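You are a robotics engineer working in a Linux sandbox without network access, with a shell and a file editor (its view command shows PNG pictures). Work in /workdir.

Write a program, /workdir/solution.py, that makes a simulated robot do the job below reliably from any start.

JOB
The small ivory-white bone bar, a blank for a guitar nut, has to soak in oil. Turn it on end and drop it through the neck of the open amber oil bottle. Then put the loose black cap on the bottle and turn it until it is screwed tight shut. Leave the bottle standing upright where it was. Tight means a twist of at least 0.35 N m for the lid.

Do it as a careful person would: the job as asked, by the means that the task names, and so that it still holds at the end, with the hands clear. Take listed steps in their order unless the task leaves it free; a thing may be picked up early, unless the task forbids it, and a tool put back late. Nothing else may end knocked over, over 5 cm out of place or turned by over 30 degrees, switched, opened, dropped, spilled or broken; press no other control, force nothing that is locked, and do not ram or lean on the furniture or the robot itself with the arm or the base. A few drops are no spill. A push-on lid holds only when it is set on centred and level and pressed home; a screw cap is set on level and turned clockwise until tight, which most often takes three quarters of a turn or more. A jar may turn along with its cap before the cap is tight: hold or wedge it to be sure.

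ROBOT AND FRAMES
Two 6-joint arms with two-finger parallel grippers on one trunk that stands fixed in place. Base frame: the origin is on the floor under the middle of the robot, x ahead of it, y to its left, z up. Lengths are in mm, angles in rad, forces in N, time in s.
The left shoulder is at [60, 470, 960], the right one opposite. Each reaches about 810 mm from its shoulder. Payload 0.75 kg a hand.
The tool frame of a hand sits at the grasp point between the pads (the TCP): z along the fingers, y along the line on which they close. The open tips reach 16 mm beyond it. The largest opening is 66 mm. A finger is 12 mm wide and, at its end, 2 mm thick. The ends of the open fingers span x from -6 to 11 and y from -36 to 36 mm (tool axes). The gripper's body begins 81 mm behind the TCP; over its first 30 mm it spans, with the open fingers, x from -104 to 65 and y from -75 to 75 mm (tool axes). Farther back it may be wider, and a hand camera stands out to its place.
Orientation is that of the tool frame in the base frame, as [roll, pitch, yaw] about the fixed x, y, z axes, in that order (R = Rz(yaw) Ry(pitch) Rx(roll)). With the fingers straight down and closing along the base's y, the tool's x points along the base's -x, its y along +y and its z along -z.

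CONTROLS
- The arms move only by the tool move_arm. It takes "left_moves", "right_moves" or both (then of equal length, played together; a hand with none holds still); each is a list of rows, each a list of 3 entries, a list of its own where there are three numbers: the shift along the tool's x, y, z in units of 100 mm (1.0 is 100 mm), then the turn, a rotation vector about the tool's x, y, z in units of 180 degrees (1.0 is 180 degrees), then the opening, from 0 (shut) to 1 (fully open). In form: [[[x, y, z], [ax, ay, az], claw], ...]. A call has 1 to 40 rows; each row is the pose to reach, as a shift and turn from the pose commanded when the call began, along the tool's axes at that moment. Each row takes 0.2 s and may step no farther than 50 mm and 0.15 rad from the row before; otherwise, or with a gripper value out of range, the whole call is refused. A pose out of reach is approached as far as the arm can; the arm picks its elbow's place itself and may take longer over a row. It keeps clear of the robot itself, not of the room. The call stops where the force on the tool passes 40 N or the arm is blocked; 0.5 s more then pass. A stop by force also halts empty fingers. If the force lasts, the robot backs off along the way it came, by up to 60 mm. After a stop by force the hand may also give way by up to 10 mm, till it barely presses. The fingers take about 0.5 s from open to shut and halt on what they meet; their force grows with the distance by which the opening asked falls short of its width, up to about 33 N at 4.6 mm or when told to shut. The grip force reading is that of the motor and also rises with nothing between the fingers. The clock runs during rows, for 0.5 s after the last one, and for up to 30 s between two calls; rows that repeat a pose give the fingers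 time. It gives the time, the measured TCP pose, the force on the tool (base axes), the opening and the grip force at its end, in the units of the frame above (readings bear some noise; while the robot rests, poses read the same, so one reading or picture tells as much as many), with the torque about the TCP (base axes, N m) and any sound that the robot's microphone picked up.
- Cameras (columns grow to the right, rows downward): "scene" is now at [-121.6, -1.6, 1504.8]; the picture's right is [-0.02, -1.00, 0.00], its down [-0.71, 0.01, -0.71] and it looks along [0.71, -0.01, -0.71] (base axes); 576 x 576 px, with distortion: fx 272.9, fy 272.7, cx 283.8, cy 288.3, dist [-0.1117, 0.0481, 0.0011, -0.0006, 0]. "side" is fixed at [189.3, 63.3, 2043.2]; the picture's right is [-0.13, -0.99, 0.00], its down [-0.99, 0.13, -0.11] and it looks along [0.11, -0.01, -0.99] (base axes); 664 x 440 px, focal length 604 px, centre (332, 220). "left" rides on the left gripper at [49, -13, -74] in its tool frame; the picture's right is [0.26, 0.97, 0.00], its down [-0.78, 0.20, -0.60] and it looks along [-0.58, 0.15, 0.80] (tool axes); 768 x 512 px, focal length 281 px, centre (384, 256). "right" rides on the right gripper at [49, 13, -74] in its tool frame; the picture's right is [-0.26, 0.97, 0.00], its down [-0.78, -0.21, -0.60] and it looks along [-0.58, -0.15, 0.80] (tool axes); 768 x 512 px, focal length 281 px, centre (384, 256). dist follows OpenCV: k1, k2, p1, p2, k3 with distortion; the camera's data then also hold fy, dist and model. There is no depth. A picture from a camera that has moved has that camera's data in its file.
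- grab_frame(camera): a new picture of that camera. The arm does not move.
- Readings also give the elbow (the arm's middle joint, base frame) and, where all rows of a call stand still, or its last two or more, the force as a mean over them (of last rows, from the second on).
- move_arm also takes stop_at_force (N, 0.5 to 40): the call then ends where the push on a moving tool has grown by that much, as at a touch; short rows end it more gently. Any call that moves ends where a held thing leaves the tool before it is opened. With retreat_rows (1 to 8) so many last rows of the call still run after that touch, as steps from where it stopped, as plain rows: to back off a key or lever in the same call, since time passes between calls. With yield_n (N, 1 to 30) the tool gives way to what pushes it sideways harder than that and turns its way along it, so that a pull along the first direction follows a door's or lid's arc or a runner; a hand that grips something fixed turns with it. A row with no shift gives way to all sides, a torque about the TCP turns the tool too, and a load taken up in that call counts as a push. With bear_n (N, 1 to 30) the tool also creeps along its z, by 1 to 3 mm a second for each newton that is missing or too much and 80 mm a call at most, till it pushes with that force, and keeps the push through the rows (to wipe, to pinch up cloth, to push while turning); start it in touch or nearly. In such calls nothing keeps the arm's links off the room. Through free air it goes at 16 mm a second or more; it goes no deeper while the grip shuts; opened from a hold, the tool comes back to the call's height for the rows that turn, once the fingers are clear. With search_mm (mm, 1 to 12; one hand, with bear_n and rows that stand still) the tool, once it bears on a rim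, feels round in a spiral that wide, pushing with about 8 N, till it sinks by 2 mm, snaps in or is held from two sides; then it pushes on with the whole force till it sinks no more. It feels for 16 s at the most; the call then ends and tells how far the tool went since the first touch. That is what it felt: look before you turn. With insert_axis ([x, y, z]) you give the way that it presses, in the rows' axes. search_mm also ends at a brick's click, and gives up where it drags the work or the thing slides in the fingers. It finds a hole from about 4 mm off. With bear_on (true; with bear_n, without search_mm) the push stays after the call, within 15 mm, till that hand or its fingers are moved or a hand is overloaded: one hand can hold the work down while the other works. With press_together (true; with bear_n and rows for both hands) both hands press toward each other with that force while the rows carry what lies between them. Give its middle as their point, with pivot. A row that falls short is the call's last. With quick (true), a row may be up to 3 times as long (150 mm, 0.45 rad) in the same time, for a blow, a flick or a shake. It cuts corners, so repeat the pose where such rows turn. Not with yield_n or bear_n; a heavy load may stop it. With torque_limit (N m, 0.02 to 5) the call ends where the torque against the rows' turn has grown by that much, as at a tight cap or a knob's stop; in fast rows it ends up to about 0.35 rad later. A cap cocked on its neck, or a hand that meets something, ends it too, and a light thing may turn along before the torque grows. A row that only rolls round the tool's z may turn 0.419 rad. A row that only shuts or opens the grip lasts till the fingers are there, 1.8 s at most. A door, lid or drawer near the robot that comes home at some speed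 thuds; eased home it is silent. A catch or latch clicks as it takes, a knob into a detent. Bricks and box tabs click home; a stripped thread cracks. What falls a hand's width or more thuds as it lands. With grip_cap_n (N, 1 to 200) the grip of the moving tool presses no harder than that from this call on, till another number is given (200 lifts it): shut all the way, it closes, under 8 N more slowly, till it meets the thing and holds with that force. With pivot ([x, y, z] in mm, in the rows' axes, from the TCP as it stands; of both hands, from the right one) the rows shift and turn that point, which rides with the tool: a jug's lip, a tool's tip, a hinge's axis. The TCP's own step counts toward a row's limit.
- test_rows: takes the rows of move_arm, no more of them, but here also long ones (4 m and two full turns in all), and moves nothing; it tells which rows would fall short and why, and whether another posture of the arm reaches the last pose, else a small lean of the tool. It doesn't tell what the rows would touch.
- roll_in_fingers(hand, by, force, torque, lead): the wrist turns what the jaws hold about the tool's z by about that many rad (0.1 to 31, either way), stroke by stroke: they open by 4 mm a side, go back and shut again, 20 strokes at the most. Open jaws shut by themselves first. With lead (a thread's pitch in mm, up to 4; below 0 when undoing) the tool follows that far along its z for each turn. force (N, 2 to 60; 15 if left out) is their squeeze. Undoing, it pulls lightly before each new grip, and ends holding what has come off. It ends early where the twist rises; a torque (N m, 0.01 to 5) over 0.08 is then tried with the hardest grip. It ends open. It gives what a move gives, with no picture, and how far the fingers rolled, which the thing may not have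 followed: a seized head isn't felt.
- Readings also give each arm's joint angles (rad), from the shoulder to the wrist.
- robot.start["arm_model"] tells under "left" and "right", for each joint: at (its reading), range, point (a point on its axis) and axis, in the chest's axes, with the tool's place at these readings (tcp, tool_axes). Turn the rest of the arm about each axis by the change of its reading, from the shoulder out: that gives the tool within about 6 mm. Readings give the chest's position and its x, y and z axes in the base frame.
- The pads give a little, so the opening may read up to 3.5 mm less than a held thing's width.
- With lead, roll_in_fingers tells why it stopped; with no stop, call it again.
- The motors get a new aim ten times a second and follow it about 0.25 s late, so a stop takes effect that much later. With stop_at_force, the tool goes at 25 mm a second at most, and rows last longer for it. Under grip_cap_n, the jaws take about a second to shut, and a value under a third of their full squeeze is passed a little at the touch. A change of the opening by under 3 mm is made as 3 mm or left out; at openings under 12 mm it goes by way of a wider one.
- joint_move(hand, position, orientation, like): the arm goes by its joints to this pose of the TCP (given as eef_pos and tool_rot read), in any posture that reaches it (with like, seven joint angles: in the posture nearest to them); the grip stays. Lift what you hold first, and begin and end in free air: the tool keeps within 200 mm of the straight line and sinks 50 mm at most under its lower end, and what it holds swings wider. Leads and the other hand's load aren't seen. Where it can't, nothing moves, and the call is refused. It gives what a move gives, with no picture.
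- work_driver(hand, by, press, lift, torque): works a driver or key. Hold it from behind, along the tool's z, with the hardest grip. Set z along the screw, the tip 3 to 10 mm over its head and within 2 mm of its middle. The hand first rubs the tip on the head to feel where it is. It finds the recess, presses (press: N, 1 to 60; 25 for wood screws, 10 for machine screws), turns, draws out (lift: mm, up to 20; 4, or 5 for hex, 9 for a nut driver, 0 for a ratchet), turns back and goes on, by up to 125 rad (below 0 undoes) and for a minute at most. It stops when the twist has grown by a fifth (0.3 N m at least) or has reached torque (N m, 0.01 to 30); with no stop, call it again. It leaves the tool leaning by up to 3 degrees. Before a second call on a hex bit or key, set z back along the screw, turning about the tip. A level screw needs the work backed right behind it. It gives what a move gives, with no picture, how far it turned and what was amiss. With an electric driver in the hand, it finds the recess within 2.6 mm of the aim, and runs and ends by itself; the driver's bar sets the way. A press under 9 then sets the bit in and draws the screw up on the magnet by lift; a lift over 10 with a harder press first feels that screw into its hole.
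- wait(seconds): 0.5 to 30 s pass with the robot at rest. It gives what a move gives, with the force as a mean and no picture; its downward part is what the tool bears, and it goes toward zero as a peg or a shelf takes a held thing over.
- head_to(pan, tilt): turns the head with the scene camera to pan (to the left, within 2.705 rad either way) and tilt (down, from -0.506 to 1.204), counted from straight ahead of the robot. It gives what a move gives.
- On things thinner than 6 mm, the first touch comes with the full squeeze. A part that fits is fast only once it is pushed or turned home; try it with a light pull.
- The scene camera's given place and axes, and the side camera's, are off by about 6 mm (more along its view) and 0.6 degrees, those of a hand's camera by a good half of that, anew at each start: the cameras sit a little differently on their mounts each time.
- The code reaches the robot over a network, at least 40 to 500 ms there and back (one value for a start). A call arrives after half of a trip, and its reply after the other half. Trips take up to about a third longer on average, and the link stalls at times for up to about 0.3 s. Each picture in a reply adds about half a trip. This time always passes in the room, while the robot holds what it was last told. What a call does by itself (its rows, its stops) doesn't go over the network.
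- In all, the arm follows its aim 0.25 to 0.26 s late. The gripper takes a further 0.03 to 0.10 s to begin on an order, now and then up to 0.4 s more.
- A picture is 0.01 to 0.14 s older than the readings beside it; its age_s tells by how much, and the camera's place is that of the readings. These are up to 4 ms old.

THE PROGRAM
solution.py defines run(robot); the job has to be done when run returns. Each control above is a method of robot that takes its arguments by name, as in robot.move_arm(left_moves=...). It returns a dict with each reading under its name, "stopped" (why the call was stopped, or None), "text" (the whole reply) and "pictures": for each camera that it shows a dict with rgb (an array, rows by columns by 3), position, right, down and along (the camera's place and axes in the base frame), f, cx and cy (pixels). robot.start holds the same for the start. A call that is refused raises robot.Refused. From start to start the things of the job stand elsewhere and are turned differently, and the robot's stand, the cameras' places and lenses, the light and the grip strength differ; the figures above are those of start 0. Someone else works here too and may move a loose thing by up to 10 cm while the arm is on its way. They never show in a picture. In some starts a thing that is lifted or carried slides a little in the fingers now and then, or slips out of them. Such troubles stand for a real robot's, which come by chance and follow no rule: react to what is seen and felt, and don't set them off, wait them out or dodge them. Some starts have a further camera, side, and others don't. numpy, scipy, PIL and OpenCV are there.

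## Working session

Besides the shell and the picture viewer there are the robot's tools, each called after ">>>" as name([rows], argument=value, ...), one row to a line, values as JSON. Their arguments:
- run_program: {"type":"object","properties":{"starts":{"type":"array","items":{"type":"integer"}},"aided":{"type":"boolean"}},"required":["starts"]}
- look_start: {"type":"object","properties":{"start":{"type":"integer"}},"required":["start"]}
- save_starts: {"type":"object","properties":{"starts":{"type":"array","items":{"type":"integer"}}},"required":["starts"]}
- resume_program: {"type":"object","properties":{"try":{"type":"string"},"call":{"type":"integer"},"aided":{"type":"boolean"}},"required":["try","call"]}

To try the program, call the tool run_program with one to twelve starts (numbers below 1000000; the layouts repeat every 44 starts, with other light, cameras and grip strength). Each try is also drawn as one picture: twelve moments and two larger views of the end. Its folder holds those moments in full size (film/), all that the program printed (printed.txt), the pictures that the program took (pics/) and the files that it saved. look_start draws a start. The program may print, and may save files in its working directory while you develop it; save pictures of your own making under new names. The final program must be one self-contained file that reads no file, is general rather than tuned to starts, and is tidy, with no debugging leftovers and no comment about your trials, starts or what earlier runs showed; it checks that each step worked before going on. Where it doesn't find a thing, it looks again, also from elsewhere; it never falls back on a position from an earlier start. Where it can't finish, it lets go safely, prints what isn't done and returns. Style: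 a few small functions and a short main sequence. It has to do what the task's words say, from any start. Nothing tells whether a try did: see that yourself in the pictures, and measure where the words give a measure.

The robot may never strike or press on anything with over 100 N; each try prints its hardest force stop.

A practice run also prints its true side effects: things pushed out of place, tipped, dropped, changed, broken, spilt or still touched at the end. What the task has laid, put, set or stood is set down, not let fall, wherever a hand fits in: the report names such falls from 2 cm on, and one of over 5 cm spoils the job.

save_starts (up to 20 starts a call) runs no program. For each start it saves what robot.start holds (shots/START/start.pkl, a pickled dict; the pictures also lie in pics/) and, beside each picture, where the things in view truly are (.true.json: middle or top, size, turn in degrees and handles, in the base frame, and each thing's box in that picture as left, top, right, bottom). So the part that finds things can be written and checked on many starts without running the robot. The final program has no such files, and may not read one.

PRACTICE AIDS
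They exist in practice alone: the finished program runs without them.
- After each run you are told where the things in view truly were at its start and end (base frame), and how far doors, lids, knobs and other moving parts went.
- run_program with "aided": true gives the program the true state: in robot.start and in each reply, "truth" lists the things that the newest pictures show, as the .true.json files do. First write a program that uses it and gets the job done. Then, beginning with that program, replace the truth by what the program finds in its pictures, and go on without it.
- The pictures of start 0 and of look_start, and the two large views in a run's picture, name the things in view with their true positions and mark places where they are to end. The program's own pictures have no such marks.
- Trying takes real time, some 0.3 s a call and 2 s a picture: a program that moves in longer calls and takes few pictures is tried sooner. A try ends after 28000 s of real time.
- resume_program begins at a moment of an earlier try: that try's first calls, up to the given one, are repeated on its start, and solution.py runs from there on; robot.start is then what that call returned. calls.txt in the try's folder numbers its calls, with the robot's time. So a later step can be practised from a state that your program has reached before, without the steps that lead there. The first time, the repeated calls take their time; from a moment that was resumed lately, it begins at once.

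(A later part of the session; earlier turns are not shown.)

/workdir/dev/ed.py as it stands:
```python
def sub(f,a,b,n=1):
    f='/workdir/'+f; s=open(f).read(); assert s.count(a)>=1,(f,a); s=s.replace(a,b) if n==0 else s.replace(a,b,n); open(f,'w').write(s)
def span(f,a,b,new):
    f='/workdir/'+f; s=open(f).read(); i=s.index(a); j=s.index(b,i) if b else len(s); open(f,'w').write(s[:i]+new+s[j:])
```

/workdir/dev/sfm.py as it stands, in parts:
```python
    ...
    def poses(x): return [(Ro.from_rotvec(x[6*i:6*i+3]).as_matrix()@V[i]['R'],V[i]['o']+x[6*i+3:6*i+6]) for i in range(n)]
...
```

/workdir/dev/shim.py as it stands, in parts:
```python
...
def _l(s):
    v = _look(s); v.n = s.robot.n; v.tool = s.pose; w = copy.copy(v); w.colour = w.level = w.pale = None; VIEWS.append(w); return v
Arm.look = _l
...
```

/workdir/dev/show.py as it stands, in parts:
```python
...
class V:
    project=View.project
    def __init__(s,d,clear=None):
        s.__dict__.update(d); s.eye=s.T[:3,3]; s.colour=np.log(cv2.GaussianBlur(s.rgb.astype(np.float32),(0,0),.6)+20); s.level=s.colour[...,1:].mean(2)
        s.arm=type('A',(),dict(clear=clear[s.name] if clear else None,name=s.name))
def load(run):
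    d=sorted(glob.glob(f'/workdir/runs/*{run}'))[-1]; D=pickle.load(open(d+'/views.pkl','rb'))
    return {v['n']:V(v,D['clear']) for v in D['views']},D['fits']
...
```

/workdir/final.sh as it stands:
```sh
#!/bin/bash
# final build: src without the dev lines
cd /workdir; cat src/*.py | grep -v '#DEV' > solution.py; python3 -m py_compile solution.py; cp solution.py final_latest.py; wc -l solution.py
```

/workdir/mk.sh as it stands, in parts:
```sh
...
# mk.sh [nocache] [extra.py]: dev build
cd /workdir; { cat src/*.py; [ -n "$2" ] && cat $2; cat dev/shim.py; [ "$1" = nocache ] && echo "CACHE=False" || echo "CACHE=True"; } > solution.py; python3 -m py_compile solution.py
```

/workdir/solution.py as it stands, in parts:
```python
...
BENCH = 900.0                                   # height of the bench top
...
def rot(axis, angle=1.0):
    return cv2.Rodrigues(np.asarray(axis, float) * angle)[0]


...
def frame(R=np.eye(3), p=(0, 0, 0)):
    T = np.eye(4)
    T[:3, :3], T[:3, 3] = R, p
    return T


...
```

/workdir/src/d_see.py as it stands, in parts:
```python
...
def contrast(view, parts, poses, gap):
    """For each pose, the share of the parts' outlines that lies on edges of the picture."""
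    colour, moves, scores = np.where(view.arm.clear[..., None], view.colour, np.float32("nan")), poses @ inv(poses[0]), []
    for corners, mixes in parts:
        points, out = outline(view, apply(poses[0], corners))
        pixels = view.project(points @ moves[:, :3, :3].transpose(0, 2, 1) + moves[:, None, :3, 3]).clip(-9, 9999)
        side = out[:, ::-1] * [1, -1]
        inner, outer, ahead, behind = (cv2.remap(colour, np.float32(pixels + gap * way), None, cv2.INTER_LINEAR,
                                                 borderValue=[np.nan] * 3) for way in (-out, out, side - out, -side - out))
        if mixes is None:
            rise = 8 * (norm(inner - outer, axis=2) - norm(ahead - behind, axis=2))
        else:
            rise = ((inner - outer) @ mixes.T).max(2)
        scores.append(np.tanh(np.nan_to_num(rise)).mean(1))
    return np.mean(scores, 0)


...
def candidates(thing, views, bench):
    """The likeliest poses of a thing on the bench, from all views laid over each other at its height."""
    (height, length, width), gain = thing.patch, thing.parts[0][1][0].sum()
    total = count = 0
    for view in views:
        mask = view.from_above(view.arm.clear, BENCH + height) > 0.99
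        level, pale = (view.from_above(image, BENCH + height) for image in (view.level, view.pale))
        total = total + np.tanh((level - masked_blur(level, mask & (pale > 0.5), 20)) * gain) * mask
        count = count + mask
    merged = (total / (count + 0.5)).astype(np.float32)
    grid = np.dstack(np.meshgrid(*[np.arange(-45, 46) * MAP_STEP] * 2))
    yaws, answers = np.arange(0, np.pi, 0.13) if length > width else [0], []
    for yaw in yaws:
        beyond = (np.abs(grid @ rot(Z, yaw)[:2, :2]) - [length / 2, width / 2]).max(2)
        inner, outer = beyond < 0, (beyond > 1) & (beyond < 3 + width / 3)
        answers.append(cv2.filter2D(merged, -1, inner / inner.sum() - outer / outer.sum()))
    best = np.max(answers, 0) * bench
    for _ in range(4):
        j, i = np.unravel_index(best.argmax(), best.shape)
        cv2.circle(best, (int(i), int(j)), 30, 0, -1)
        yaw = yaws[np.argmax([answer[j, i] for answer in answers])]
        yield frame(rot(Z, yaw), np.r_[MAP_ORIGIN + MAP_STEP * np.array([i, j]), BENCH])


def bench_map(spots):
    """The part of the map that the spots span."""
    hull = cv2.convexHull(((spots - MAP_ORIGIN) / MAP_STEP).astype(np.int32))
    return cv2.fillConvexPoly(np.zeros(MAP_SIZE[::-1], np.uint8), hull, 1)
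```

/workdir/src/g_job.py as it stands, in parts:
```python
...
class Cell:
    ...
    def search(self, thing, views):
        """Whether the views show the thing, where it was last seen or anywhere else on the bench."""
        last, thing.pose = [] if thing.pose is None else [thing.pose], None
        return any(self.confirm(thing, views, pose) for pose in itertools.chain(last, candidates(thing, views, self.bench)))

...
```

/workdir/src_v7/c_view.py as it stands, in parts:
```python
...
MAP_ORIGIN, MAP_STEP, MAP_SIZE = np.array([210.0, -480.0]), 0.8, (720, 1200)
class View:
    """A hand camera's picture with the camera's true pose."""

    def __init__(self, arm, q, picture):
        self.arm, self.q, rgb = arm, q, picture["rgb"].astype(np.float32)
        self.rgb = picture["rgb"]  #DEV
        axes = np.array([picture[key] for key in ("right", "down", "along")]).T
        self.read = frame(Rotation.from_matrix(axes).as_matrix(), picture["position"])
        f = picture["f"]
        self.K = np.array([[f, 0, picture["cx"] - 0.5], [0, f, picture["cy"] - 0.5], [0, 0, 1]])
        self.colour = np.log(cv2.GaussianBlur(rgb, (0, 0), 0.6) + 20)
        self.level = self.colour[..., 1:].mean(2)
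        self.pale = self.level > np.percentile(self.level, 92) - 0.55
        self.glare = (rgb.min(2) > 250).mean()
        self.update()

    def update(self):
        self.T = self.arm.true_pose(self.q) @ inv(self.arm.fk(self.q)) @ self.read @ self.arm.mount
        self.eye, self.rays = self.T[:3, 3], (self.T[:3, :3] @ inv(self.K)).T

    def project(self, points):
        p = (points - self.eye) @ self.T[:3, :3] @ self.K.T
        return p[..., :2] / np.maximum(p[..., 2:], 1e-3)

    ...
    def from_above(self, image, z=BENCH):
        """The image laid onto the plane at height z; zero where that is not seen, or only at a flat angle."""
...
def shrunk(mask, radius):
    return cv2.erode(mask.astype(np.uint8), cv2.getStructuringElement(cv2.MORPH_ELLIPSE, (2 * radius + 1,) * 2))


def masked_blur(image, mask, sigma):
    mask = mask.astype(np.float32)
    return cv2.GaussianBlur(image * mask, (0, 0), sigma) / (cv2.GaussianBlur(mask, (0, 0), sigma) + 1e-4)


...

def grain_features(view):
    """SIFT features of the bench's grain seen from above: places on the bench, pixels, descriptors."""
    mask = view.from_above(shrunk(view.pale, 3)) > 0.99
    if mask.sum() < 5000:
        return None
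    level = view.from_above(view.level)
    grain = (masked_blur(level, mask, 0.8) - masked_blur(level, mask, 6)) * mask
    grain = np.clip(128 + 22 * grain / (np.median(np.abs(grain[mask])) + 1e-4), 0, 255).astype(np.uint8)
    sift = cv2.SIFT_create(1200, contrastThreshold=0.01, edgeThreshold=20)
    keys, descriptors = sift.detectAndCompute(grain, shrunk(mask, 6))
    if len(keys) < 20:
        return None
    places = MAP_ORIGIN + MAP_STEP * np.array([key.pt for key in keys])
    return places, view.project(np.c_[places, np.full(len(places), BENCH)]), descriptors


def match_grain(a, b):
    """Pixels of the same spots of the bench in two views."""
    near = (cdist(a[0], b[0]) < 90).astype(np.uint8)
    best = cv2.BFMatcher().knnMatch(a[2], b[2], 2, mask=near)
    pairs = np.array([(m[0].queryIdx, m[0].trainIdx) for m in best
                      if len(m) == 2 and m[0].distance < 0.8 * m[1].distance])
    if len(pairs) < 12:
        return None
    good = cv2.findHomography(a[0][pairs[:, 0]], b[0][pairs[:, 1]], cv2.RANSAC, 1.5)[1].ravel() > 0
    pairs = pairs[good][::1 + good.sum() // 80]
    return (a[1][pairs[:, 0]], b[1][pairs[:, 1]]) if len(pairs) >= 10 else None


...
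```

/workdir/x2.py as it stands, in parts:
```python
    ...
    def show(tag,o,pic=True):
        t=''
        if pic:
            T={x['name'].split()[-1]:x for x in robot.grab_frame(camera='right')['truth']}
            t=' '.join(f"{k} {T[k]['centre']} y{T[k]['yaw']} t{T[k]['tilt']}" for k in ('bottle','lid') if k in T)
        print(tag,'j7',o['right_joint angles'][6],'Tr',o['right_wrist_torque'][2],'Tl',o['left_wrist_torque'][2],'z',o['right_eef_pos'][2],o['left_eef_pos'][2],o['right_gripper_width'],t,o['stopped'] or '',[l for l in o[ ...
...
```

```bash
cd /workdir && cp solution.py final_v7.py && python3 - <<'EOF'
import sys; sys.path.insert(0,'dev')
from ed import *
c='src/c_view.py'
span(c,"    def __init__(self, arm, q, picture):","    def update(self):",'''    def __init__(self, arm, q, picture):
        self.arm, self.q, self.rgb = arm, q, picture["rgb"]
        axes = np.array([picture[key] for key in ("right", "down", "along")]).T
        self.read = frame(Rotation.from_matrix(axes).as_matrix(), picture["position"])
        f, level = picture["f"], self.level()
        self.K = np.array([[f, 0, picture["cx"] - 0.5], [0, f, picture["cy"] - 0.5], [0, 0, 1]])
        self.pale = level > np.percentile(level, 92) - 0.55
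        self.glare = (self.rgb.min(2) > 250).mean()
        self.update()

    def colour(self):
        """The picture in log colours; made anew each time, to save memory."""
        return np.log(cv2.GaussianBlur(self.rgb.astype(np.float32), (0, 0), 0.6) + 20)

    def level(self):
        return self.colour()[..., 1:].mean(2)

''')
sub(c,"level = view.from_above(view.level)","level = view.from_above(view.level())")
span(c,"    sift = cv2.SIFT_create","    return places, view.project",'''    left, top, width, height = cv2.boundingRect(mask.astype(np.uint8))
    window = np.s_[top:top + height, left:left + width]
    sift = cv2.SIFT_create(1200, contrastThreshold=0.01, edgeThreshold=20)
    keys, descriptors = sift.detectAndCompute(grain[window], shrunk(mask, 6)[window])
    if len(keys) < 20:
        return None
    places = MAP_ORIGIN + MAP_STEP * (np.array([key.pt for key in keys]) + [left, top])
''')
d='src/d_see.py'
sub(d,"""    colour, moves, scores = np.where(view.arm.clear[..., None], view.colour, np.float32("nan")), poses @ inv(poses[0]), []
""","""    colour, moves, scores = view.colour(), poses @ inv(poses[0]), []
    colour[view.arm.clear == 0] = np.nan
""")
sub(d,"for image in (view.level, view.pale))","for image in (view.level(), view.pale))")
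span(d,"    yaws, answers = ","def bench_map",'''    best, yaws = np.full_like(merged, -np.inf), np.zeros(merged.shape)
    for yaw in np.arange(0, np.pi, 0.13) if length > width else [0]:
        beyond = (np.abs(grid @ rot(Z, yaw)[:2, :2]) - [length / 2, width / 2]).max(2)
        inner, outer = beyond < 0, (beyond > 1) & (beyond < 3 + width / 3)
        answer = cv2.filter2D(merged, -1, inner / inner.sum() - outer / outer.sum()) * bench
        best, yaws = np.maximum(answer, best), np.where(answer > best, yaw, yaws)
    for _ in range(4):
        j, i = np.unravel_index(best.argmax(), best.shape)
        cv2.circle(best, (int(i), int(j)), 30, 0, -1)
        yield frame(rot(Z, yaws[j, i]), np.r_[MAP_ORIGIN + MAP_STEP * np.array([i, j]), BENCH])


''')
sub('dev/shim.py',"w.colour = w.level = w.pale = None","w.pale = None")
sub('dev/show.py',"s.colour=np.log(cv2.GaussianBlur(s.rgb.astype(np.float32),(0,0),.6)+20); s.level=s.colour[...,1:].mean(2)","pass")
sub('dev/show.py',"    project=View.project","    project=View.project; colour=View.colour; level=View.level")
EOF
./final.sh; python3 mem.py solution.py 034_start39 v; python3 -c "
import pickle; s=pickle.load(open('shots/0/start.pkl','rb')); p=s['pictures']['left']['rgb']; print(p.dtype,p.shape)"
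```

```text
1029 solution.py
  imports      rss 82 anon 39 peak 82  0.8s
  views        rss 137 anon 92 peak 137  1.7s
  calibrate    rss 224 anon 174 peak 310  23.0s
  search       rss 225 anon 173 peak 310  44.4s
034_start39 peak 310 44s spots 4788 counts [11, 11] 0.86 0.93 0.97 [432.2  56.4] [605.  113.5] [ 458.2 -121.6] rel [-17.3 -39.1  44.1]
uint8 (512, 768, 3)
```

```bash
cd /workdir && python3 - <<'EOF'
import sys; sys.path.insert(0,'dev')
from ed import *
c='src/c_view.py'
span(c,"def grain_features(view):","def match_grain",'''def sift_features(image, mask):
    """The strongest SIFT features as rows of column, row and descriptor; found strip by strip, to save memory."""
    sift, found = cv2.SIFT_create(700, contrastThreshold=0.01, edgeThreshold=20), []
    for top in range(0, len(image) - 80, 200):
        keys, descriptors = sift.detectAndCompute(image[top:top + 280], mask[top:top + 280])
        found += [np.r_[key.response, key.pt[0], key.pt[1] + top, descriptors[k]]
                  for k, key in enumerate(keys) if 40 <= key.pt[1] < 240]
    return np.float32([row[1:] for row in sorted(found, key=lambda row: -row[0])[:1200]])


def grain_features(view):
    """SIFT features of the bench's grain seen from above: places on the bench, pixels, descriptors."""
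    mask = view.from_above(shrunk(view.pale, 3)) > 0.99
    if mask.sum() < 5000:
        return None
    level = view.from_above(view.level())
    grain = (masked_blur(level, mask, 0.8) - masked_blur(level, mask, 6)) * mask
    grain = np.clip(128 + 22 * grain / (np.median(np.abs(grain[mask])) + 1e-4), 0, 255).astype(np.uint8)
    features = sift_features(grain, shrunk(mask, 6))
    if len(features) < 20:
        return None
    places = MAP_ORIGIN + MAP_STEP * features[:, :2]
    return places, view.project(np.c_[places, np.full(len(places), BENCH)]), features[:, 2:]


''')
EOF
./final.sh; python3 mem.py solution.py 034_start39 v; python3 mem.py final_v7.py 034_start39
```

```text
1036 solution.py
  imports      rss 82 anon 39 peak 82  0.9s
  views        rss 137 anon 92 peak 137  1.8s
  calibrate    rss 168 anon 118 peak 208  36.9s
  search       rss 174 anon 123 peak 211  57.3s
034_start39 peak 211 57s spots 5177 counts [11, 11] 0.85 0.93 0.97 [432.4  56.4] [605.  113.5] [ 458.2 -121.6] rel [-17.4 -39.1  43.9]
034_start39 peak 463 45s spots 4760 counts [11, 11] 0.85 0.93 0.97 [432.2  56.3] [605.  113.4] [ 458.2 -121.6] rel [-17.4 -39.1  44. ]
```

```bash
cd /workdir && cp solution.py final_v8.py && cp -r src src_v8 && R=$(grep -l "cal med" runs/02[6-9]*/trace.txt runs/03*/trace.txt | cut -d/ -f2); echo $R | wc -w; cat > cmp.sh <<'EOF'
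export OMP_NUM_THREADS=1 OPENBLAS_NUM_THREADS=1
python3 mem.py final_v8.py $1 > /tmp/new_$1.txt 2>&1; python3 mem.py final_v7.py $1 > /tmp/old_$1.txt 2>&1
EOF
echo $R | tr ' ' '\n' | xargs -P2 -n1 bash cmp.sh; for r in $R; do cat /tmp/new_$r.txt; cut -d' ' -f2- /tmp/old_$r.txt | sed 's/^/        old /'; done | sed 's/counts //; s/  */ /g'
```

```text
32
Still running in the background as job /tmp/bash_jobs.1000/c265229362bc (pid 10294).
```

```bash
ls /tmp/new_*.txt | wc -l
```

```text
30
```

```bash
cd /workdir && python3 - <<'EOF'
import glob,re,numpy as np
np.set_printoptions(precision=1,suppress=True)
def parse(f):
    s=open(f).read()
    if 'Traceback' in s: return None
    arr=[np.array(a.split(),float) for a in re.findall(r'\[([-\d. ]+)\]',s)]
    return dict(peak=int(re.search(r'peak (\d+)',s)[1]),spots=int(re.search(r'spots (\d+)',s)[1]),counts=re.search(r'counts (\[.*?\])',s)[1],sc=re.findall(r' (0\.\d\d)\b',s),arr=arr,none=s.count('None'))
for f in sorted(glob.glob('/tmp/new_*.txt')):
    n,o=parse(f),parse(f.replace('new_','old_'))
    if not n or not o: print(f,'ERR',bool(n),bool(o),open(f).read()[-120:]); continue
    print(f[9:-4],n['peak'],o['peak'],n['spots'],o['spots'],n['counts'],o['counts'],' '.join(n['sc']),'|',n['none'],o['none'],np.array([np.linalg.norm(a-b) for a,b in zip(n['arr'],o['arr'])]))
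EOF
```

```text
026_start18 212 464 8253 7878 [11, 11] [11, 11] 0.91 0.98 0.98 | 0 0 [0.3 0.2 0.1 0.1]
026_start23 197 464 5972 5455 [11, 11] [11, 11] 0.93 0.92 0.99 | 0 0 [0.  0.2 0.1 0.1]
026_start28 210 464 4491 4386 [11, 11] [11, 11] 0.84 0.98 0.99 | 0 0 [0.  0.4 0.2 0.1]
026_start29 218 464 9814 9158 [11, 11] [11, 11] 0.90 0.97 0.99 | 0 0 [0.  0.1 0.  0.1]
026_start4 210 464 7320 7058 [11, 11] [11, 11] 0.90 0.98 0.98 | 0 0 [0.1 0.1 0.2 0.1]
027_start3 221 464 8133 7338 [11, 11] [11, 11] 0.92 0.97 0.99 | 0 0 [0.1 0.1 0.  0.3]
027_start6 210 462 5216 4782 [11, 11] [11, 11] 0.80 0.97 0.97 | 0 0 [0.2 0.2 0.2 0.1]
027_start8 218 464 9236 8833 [11, 11] [11, 11] 0.83 0.99 0.99 | 0 0 [0.1 0.3 0.  0.2]
027_start9 215 464 7402 6940 [11, 11] [11, 11] 0.91 0.96 0.98 | 0 0 [0.  0.2 0.  0.1]
030_start10 209 464 3661 3308 [11, 11] [11, 11] 0.87 0.91 0.98 | 0 0 [0.1 0.3 0.1 0.3]
030_start11 219 464 10213 9703 [11, 11] [11, 11] 0.93 0.99 0.99 | 0 0 [0.2 0.1 0.1 0.2]
030_start13 210 456 5856 5533 [11, 11] [11, 11] 0.79 0.98 0.98 | 0 0 [0.  0.2 0.1 0.2]
030_start14 212 464 9373 9070 [11, 11] [11, 11] 0.95 0.99 0.98 | 0 0 [0.  0.1 0.  0.1]
030_start15 215 464 10184 9527 [11, 11] [11, 11] 0.13 0.75 0.99 | 0 0 [0.  0.1 0.1 0.1]
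030_start16 209 463 10156 9737 [11, 11] [11, 11] 0.90 0.99 0.99 | 0 0 [0.2 0.1 0.1 0.1]
030_start17 235 464 11512 10622 [11, 11] [11, 11] 0.84 0.98 0.99 | 0 0 [0. 0. 0. 0.]
030_start19 223 464 10499 10309 [11, 11] [11, 11] 0.93 0.98 0.98 | 0 0 [0.1 0.  0.  0.2]
030_start21 209 464 3823 3514 [11, 11] [11, 11] 0.91 0.99 0.98 | 0 0 [0.1 0.1 0.  0.2]
030_start22 198 464 5946 5453 [11, 11] [11, 11] 0.80 0.99 0.98 | 0 0 [0.  0.1 0.  0.3]
032_start0 229 464 9867 9328 [11, 11] [11, 11] 0.90 0.98 0.99 | 0 0 [0.  0.2 0.  0. ]
032_start24 213 456 9492 9229 [11, 11] [11, 11] 0.90 0.99 0.99 | 0 0 [0.1 0.1 0.1 0.1]
032_start25 215 467 8495 7707 [11, 11] [11, 11] 0.92 0.98 0.99 | 0 0 [0.2 0.2 0.  0.1]
032_start5 234 464 11116 10385 [11, 11] [11, 11] 0.95 0.97 0.99 | 0 0 [0.  0.1 0.  0.2]
032_start7 202 467 7017 6767 [11, 11] [11, 11] 0.84 0.97 0.98 | 0 0 [0.3 0.3 0.2 0.1]
034_start26 210 464 6406 6014 [11, 11] [11, 11] 0.93 0.99 0.98 | 0 0 [0.2 0.4 0.3 0.1]
034_start27 214 464 9759 9108 [11, 11] [11, 11] 0.92 0.94 0.99 | 0 0 [0.  0.1 0.1 0.1]
034_start38 215 464 9147 8778 [11, 11] [11, 11] 0.86 0.97 0.98 | 0 0 [0. 0. 0. 0.]
034_start39 212 464 5177 4760 [11, 11] [11, 11] 0.85 0.93 0.97 | 0 0 [0.2 0.1 0.  0.1]
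034_start40 209 464 4135 3947 [11, 11] [11, 11] 0.83 0.99 0.99 | 0 0 [0.1 0.  0.1 0.1]
034_start41 227 464 9743 9449 [11, 11] [11, 11] 0.88 0.99 0.98 | 0 0 [0.  0.1 0.2 0. ]
034_start42 234 464 11986 11567 [11, 11] [11, 11] 0.93 0.96 0.99 | 0 0 [0.  0.1 0.  0.1]
034_start43 217 463 7535 7337 [11, 11] [11, 11] 0.16 0.76 0.96 0.99 | 0 0 [0.  0.1 0.1 0. ]
```

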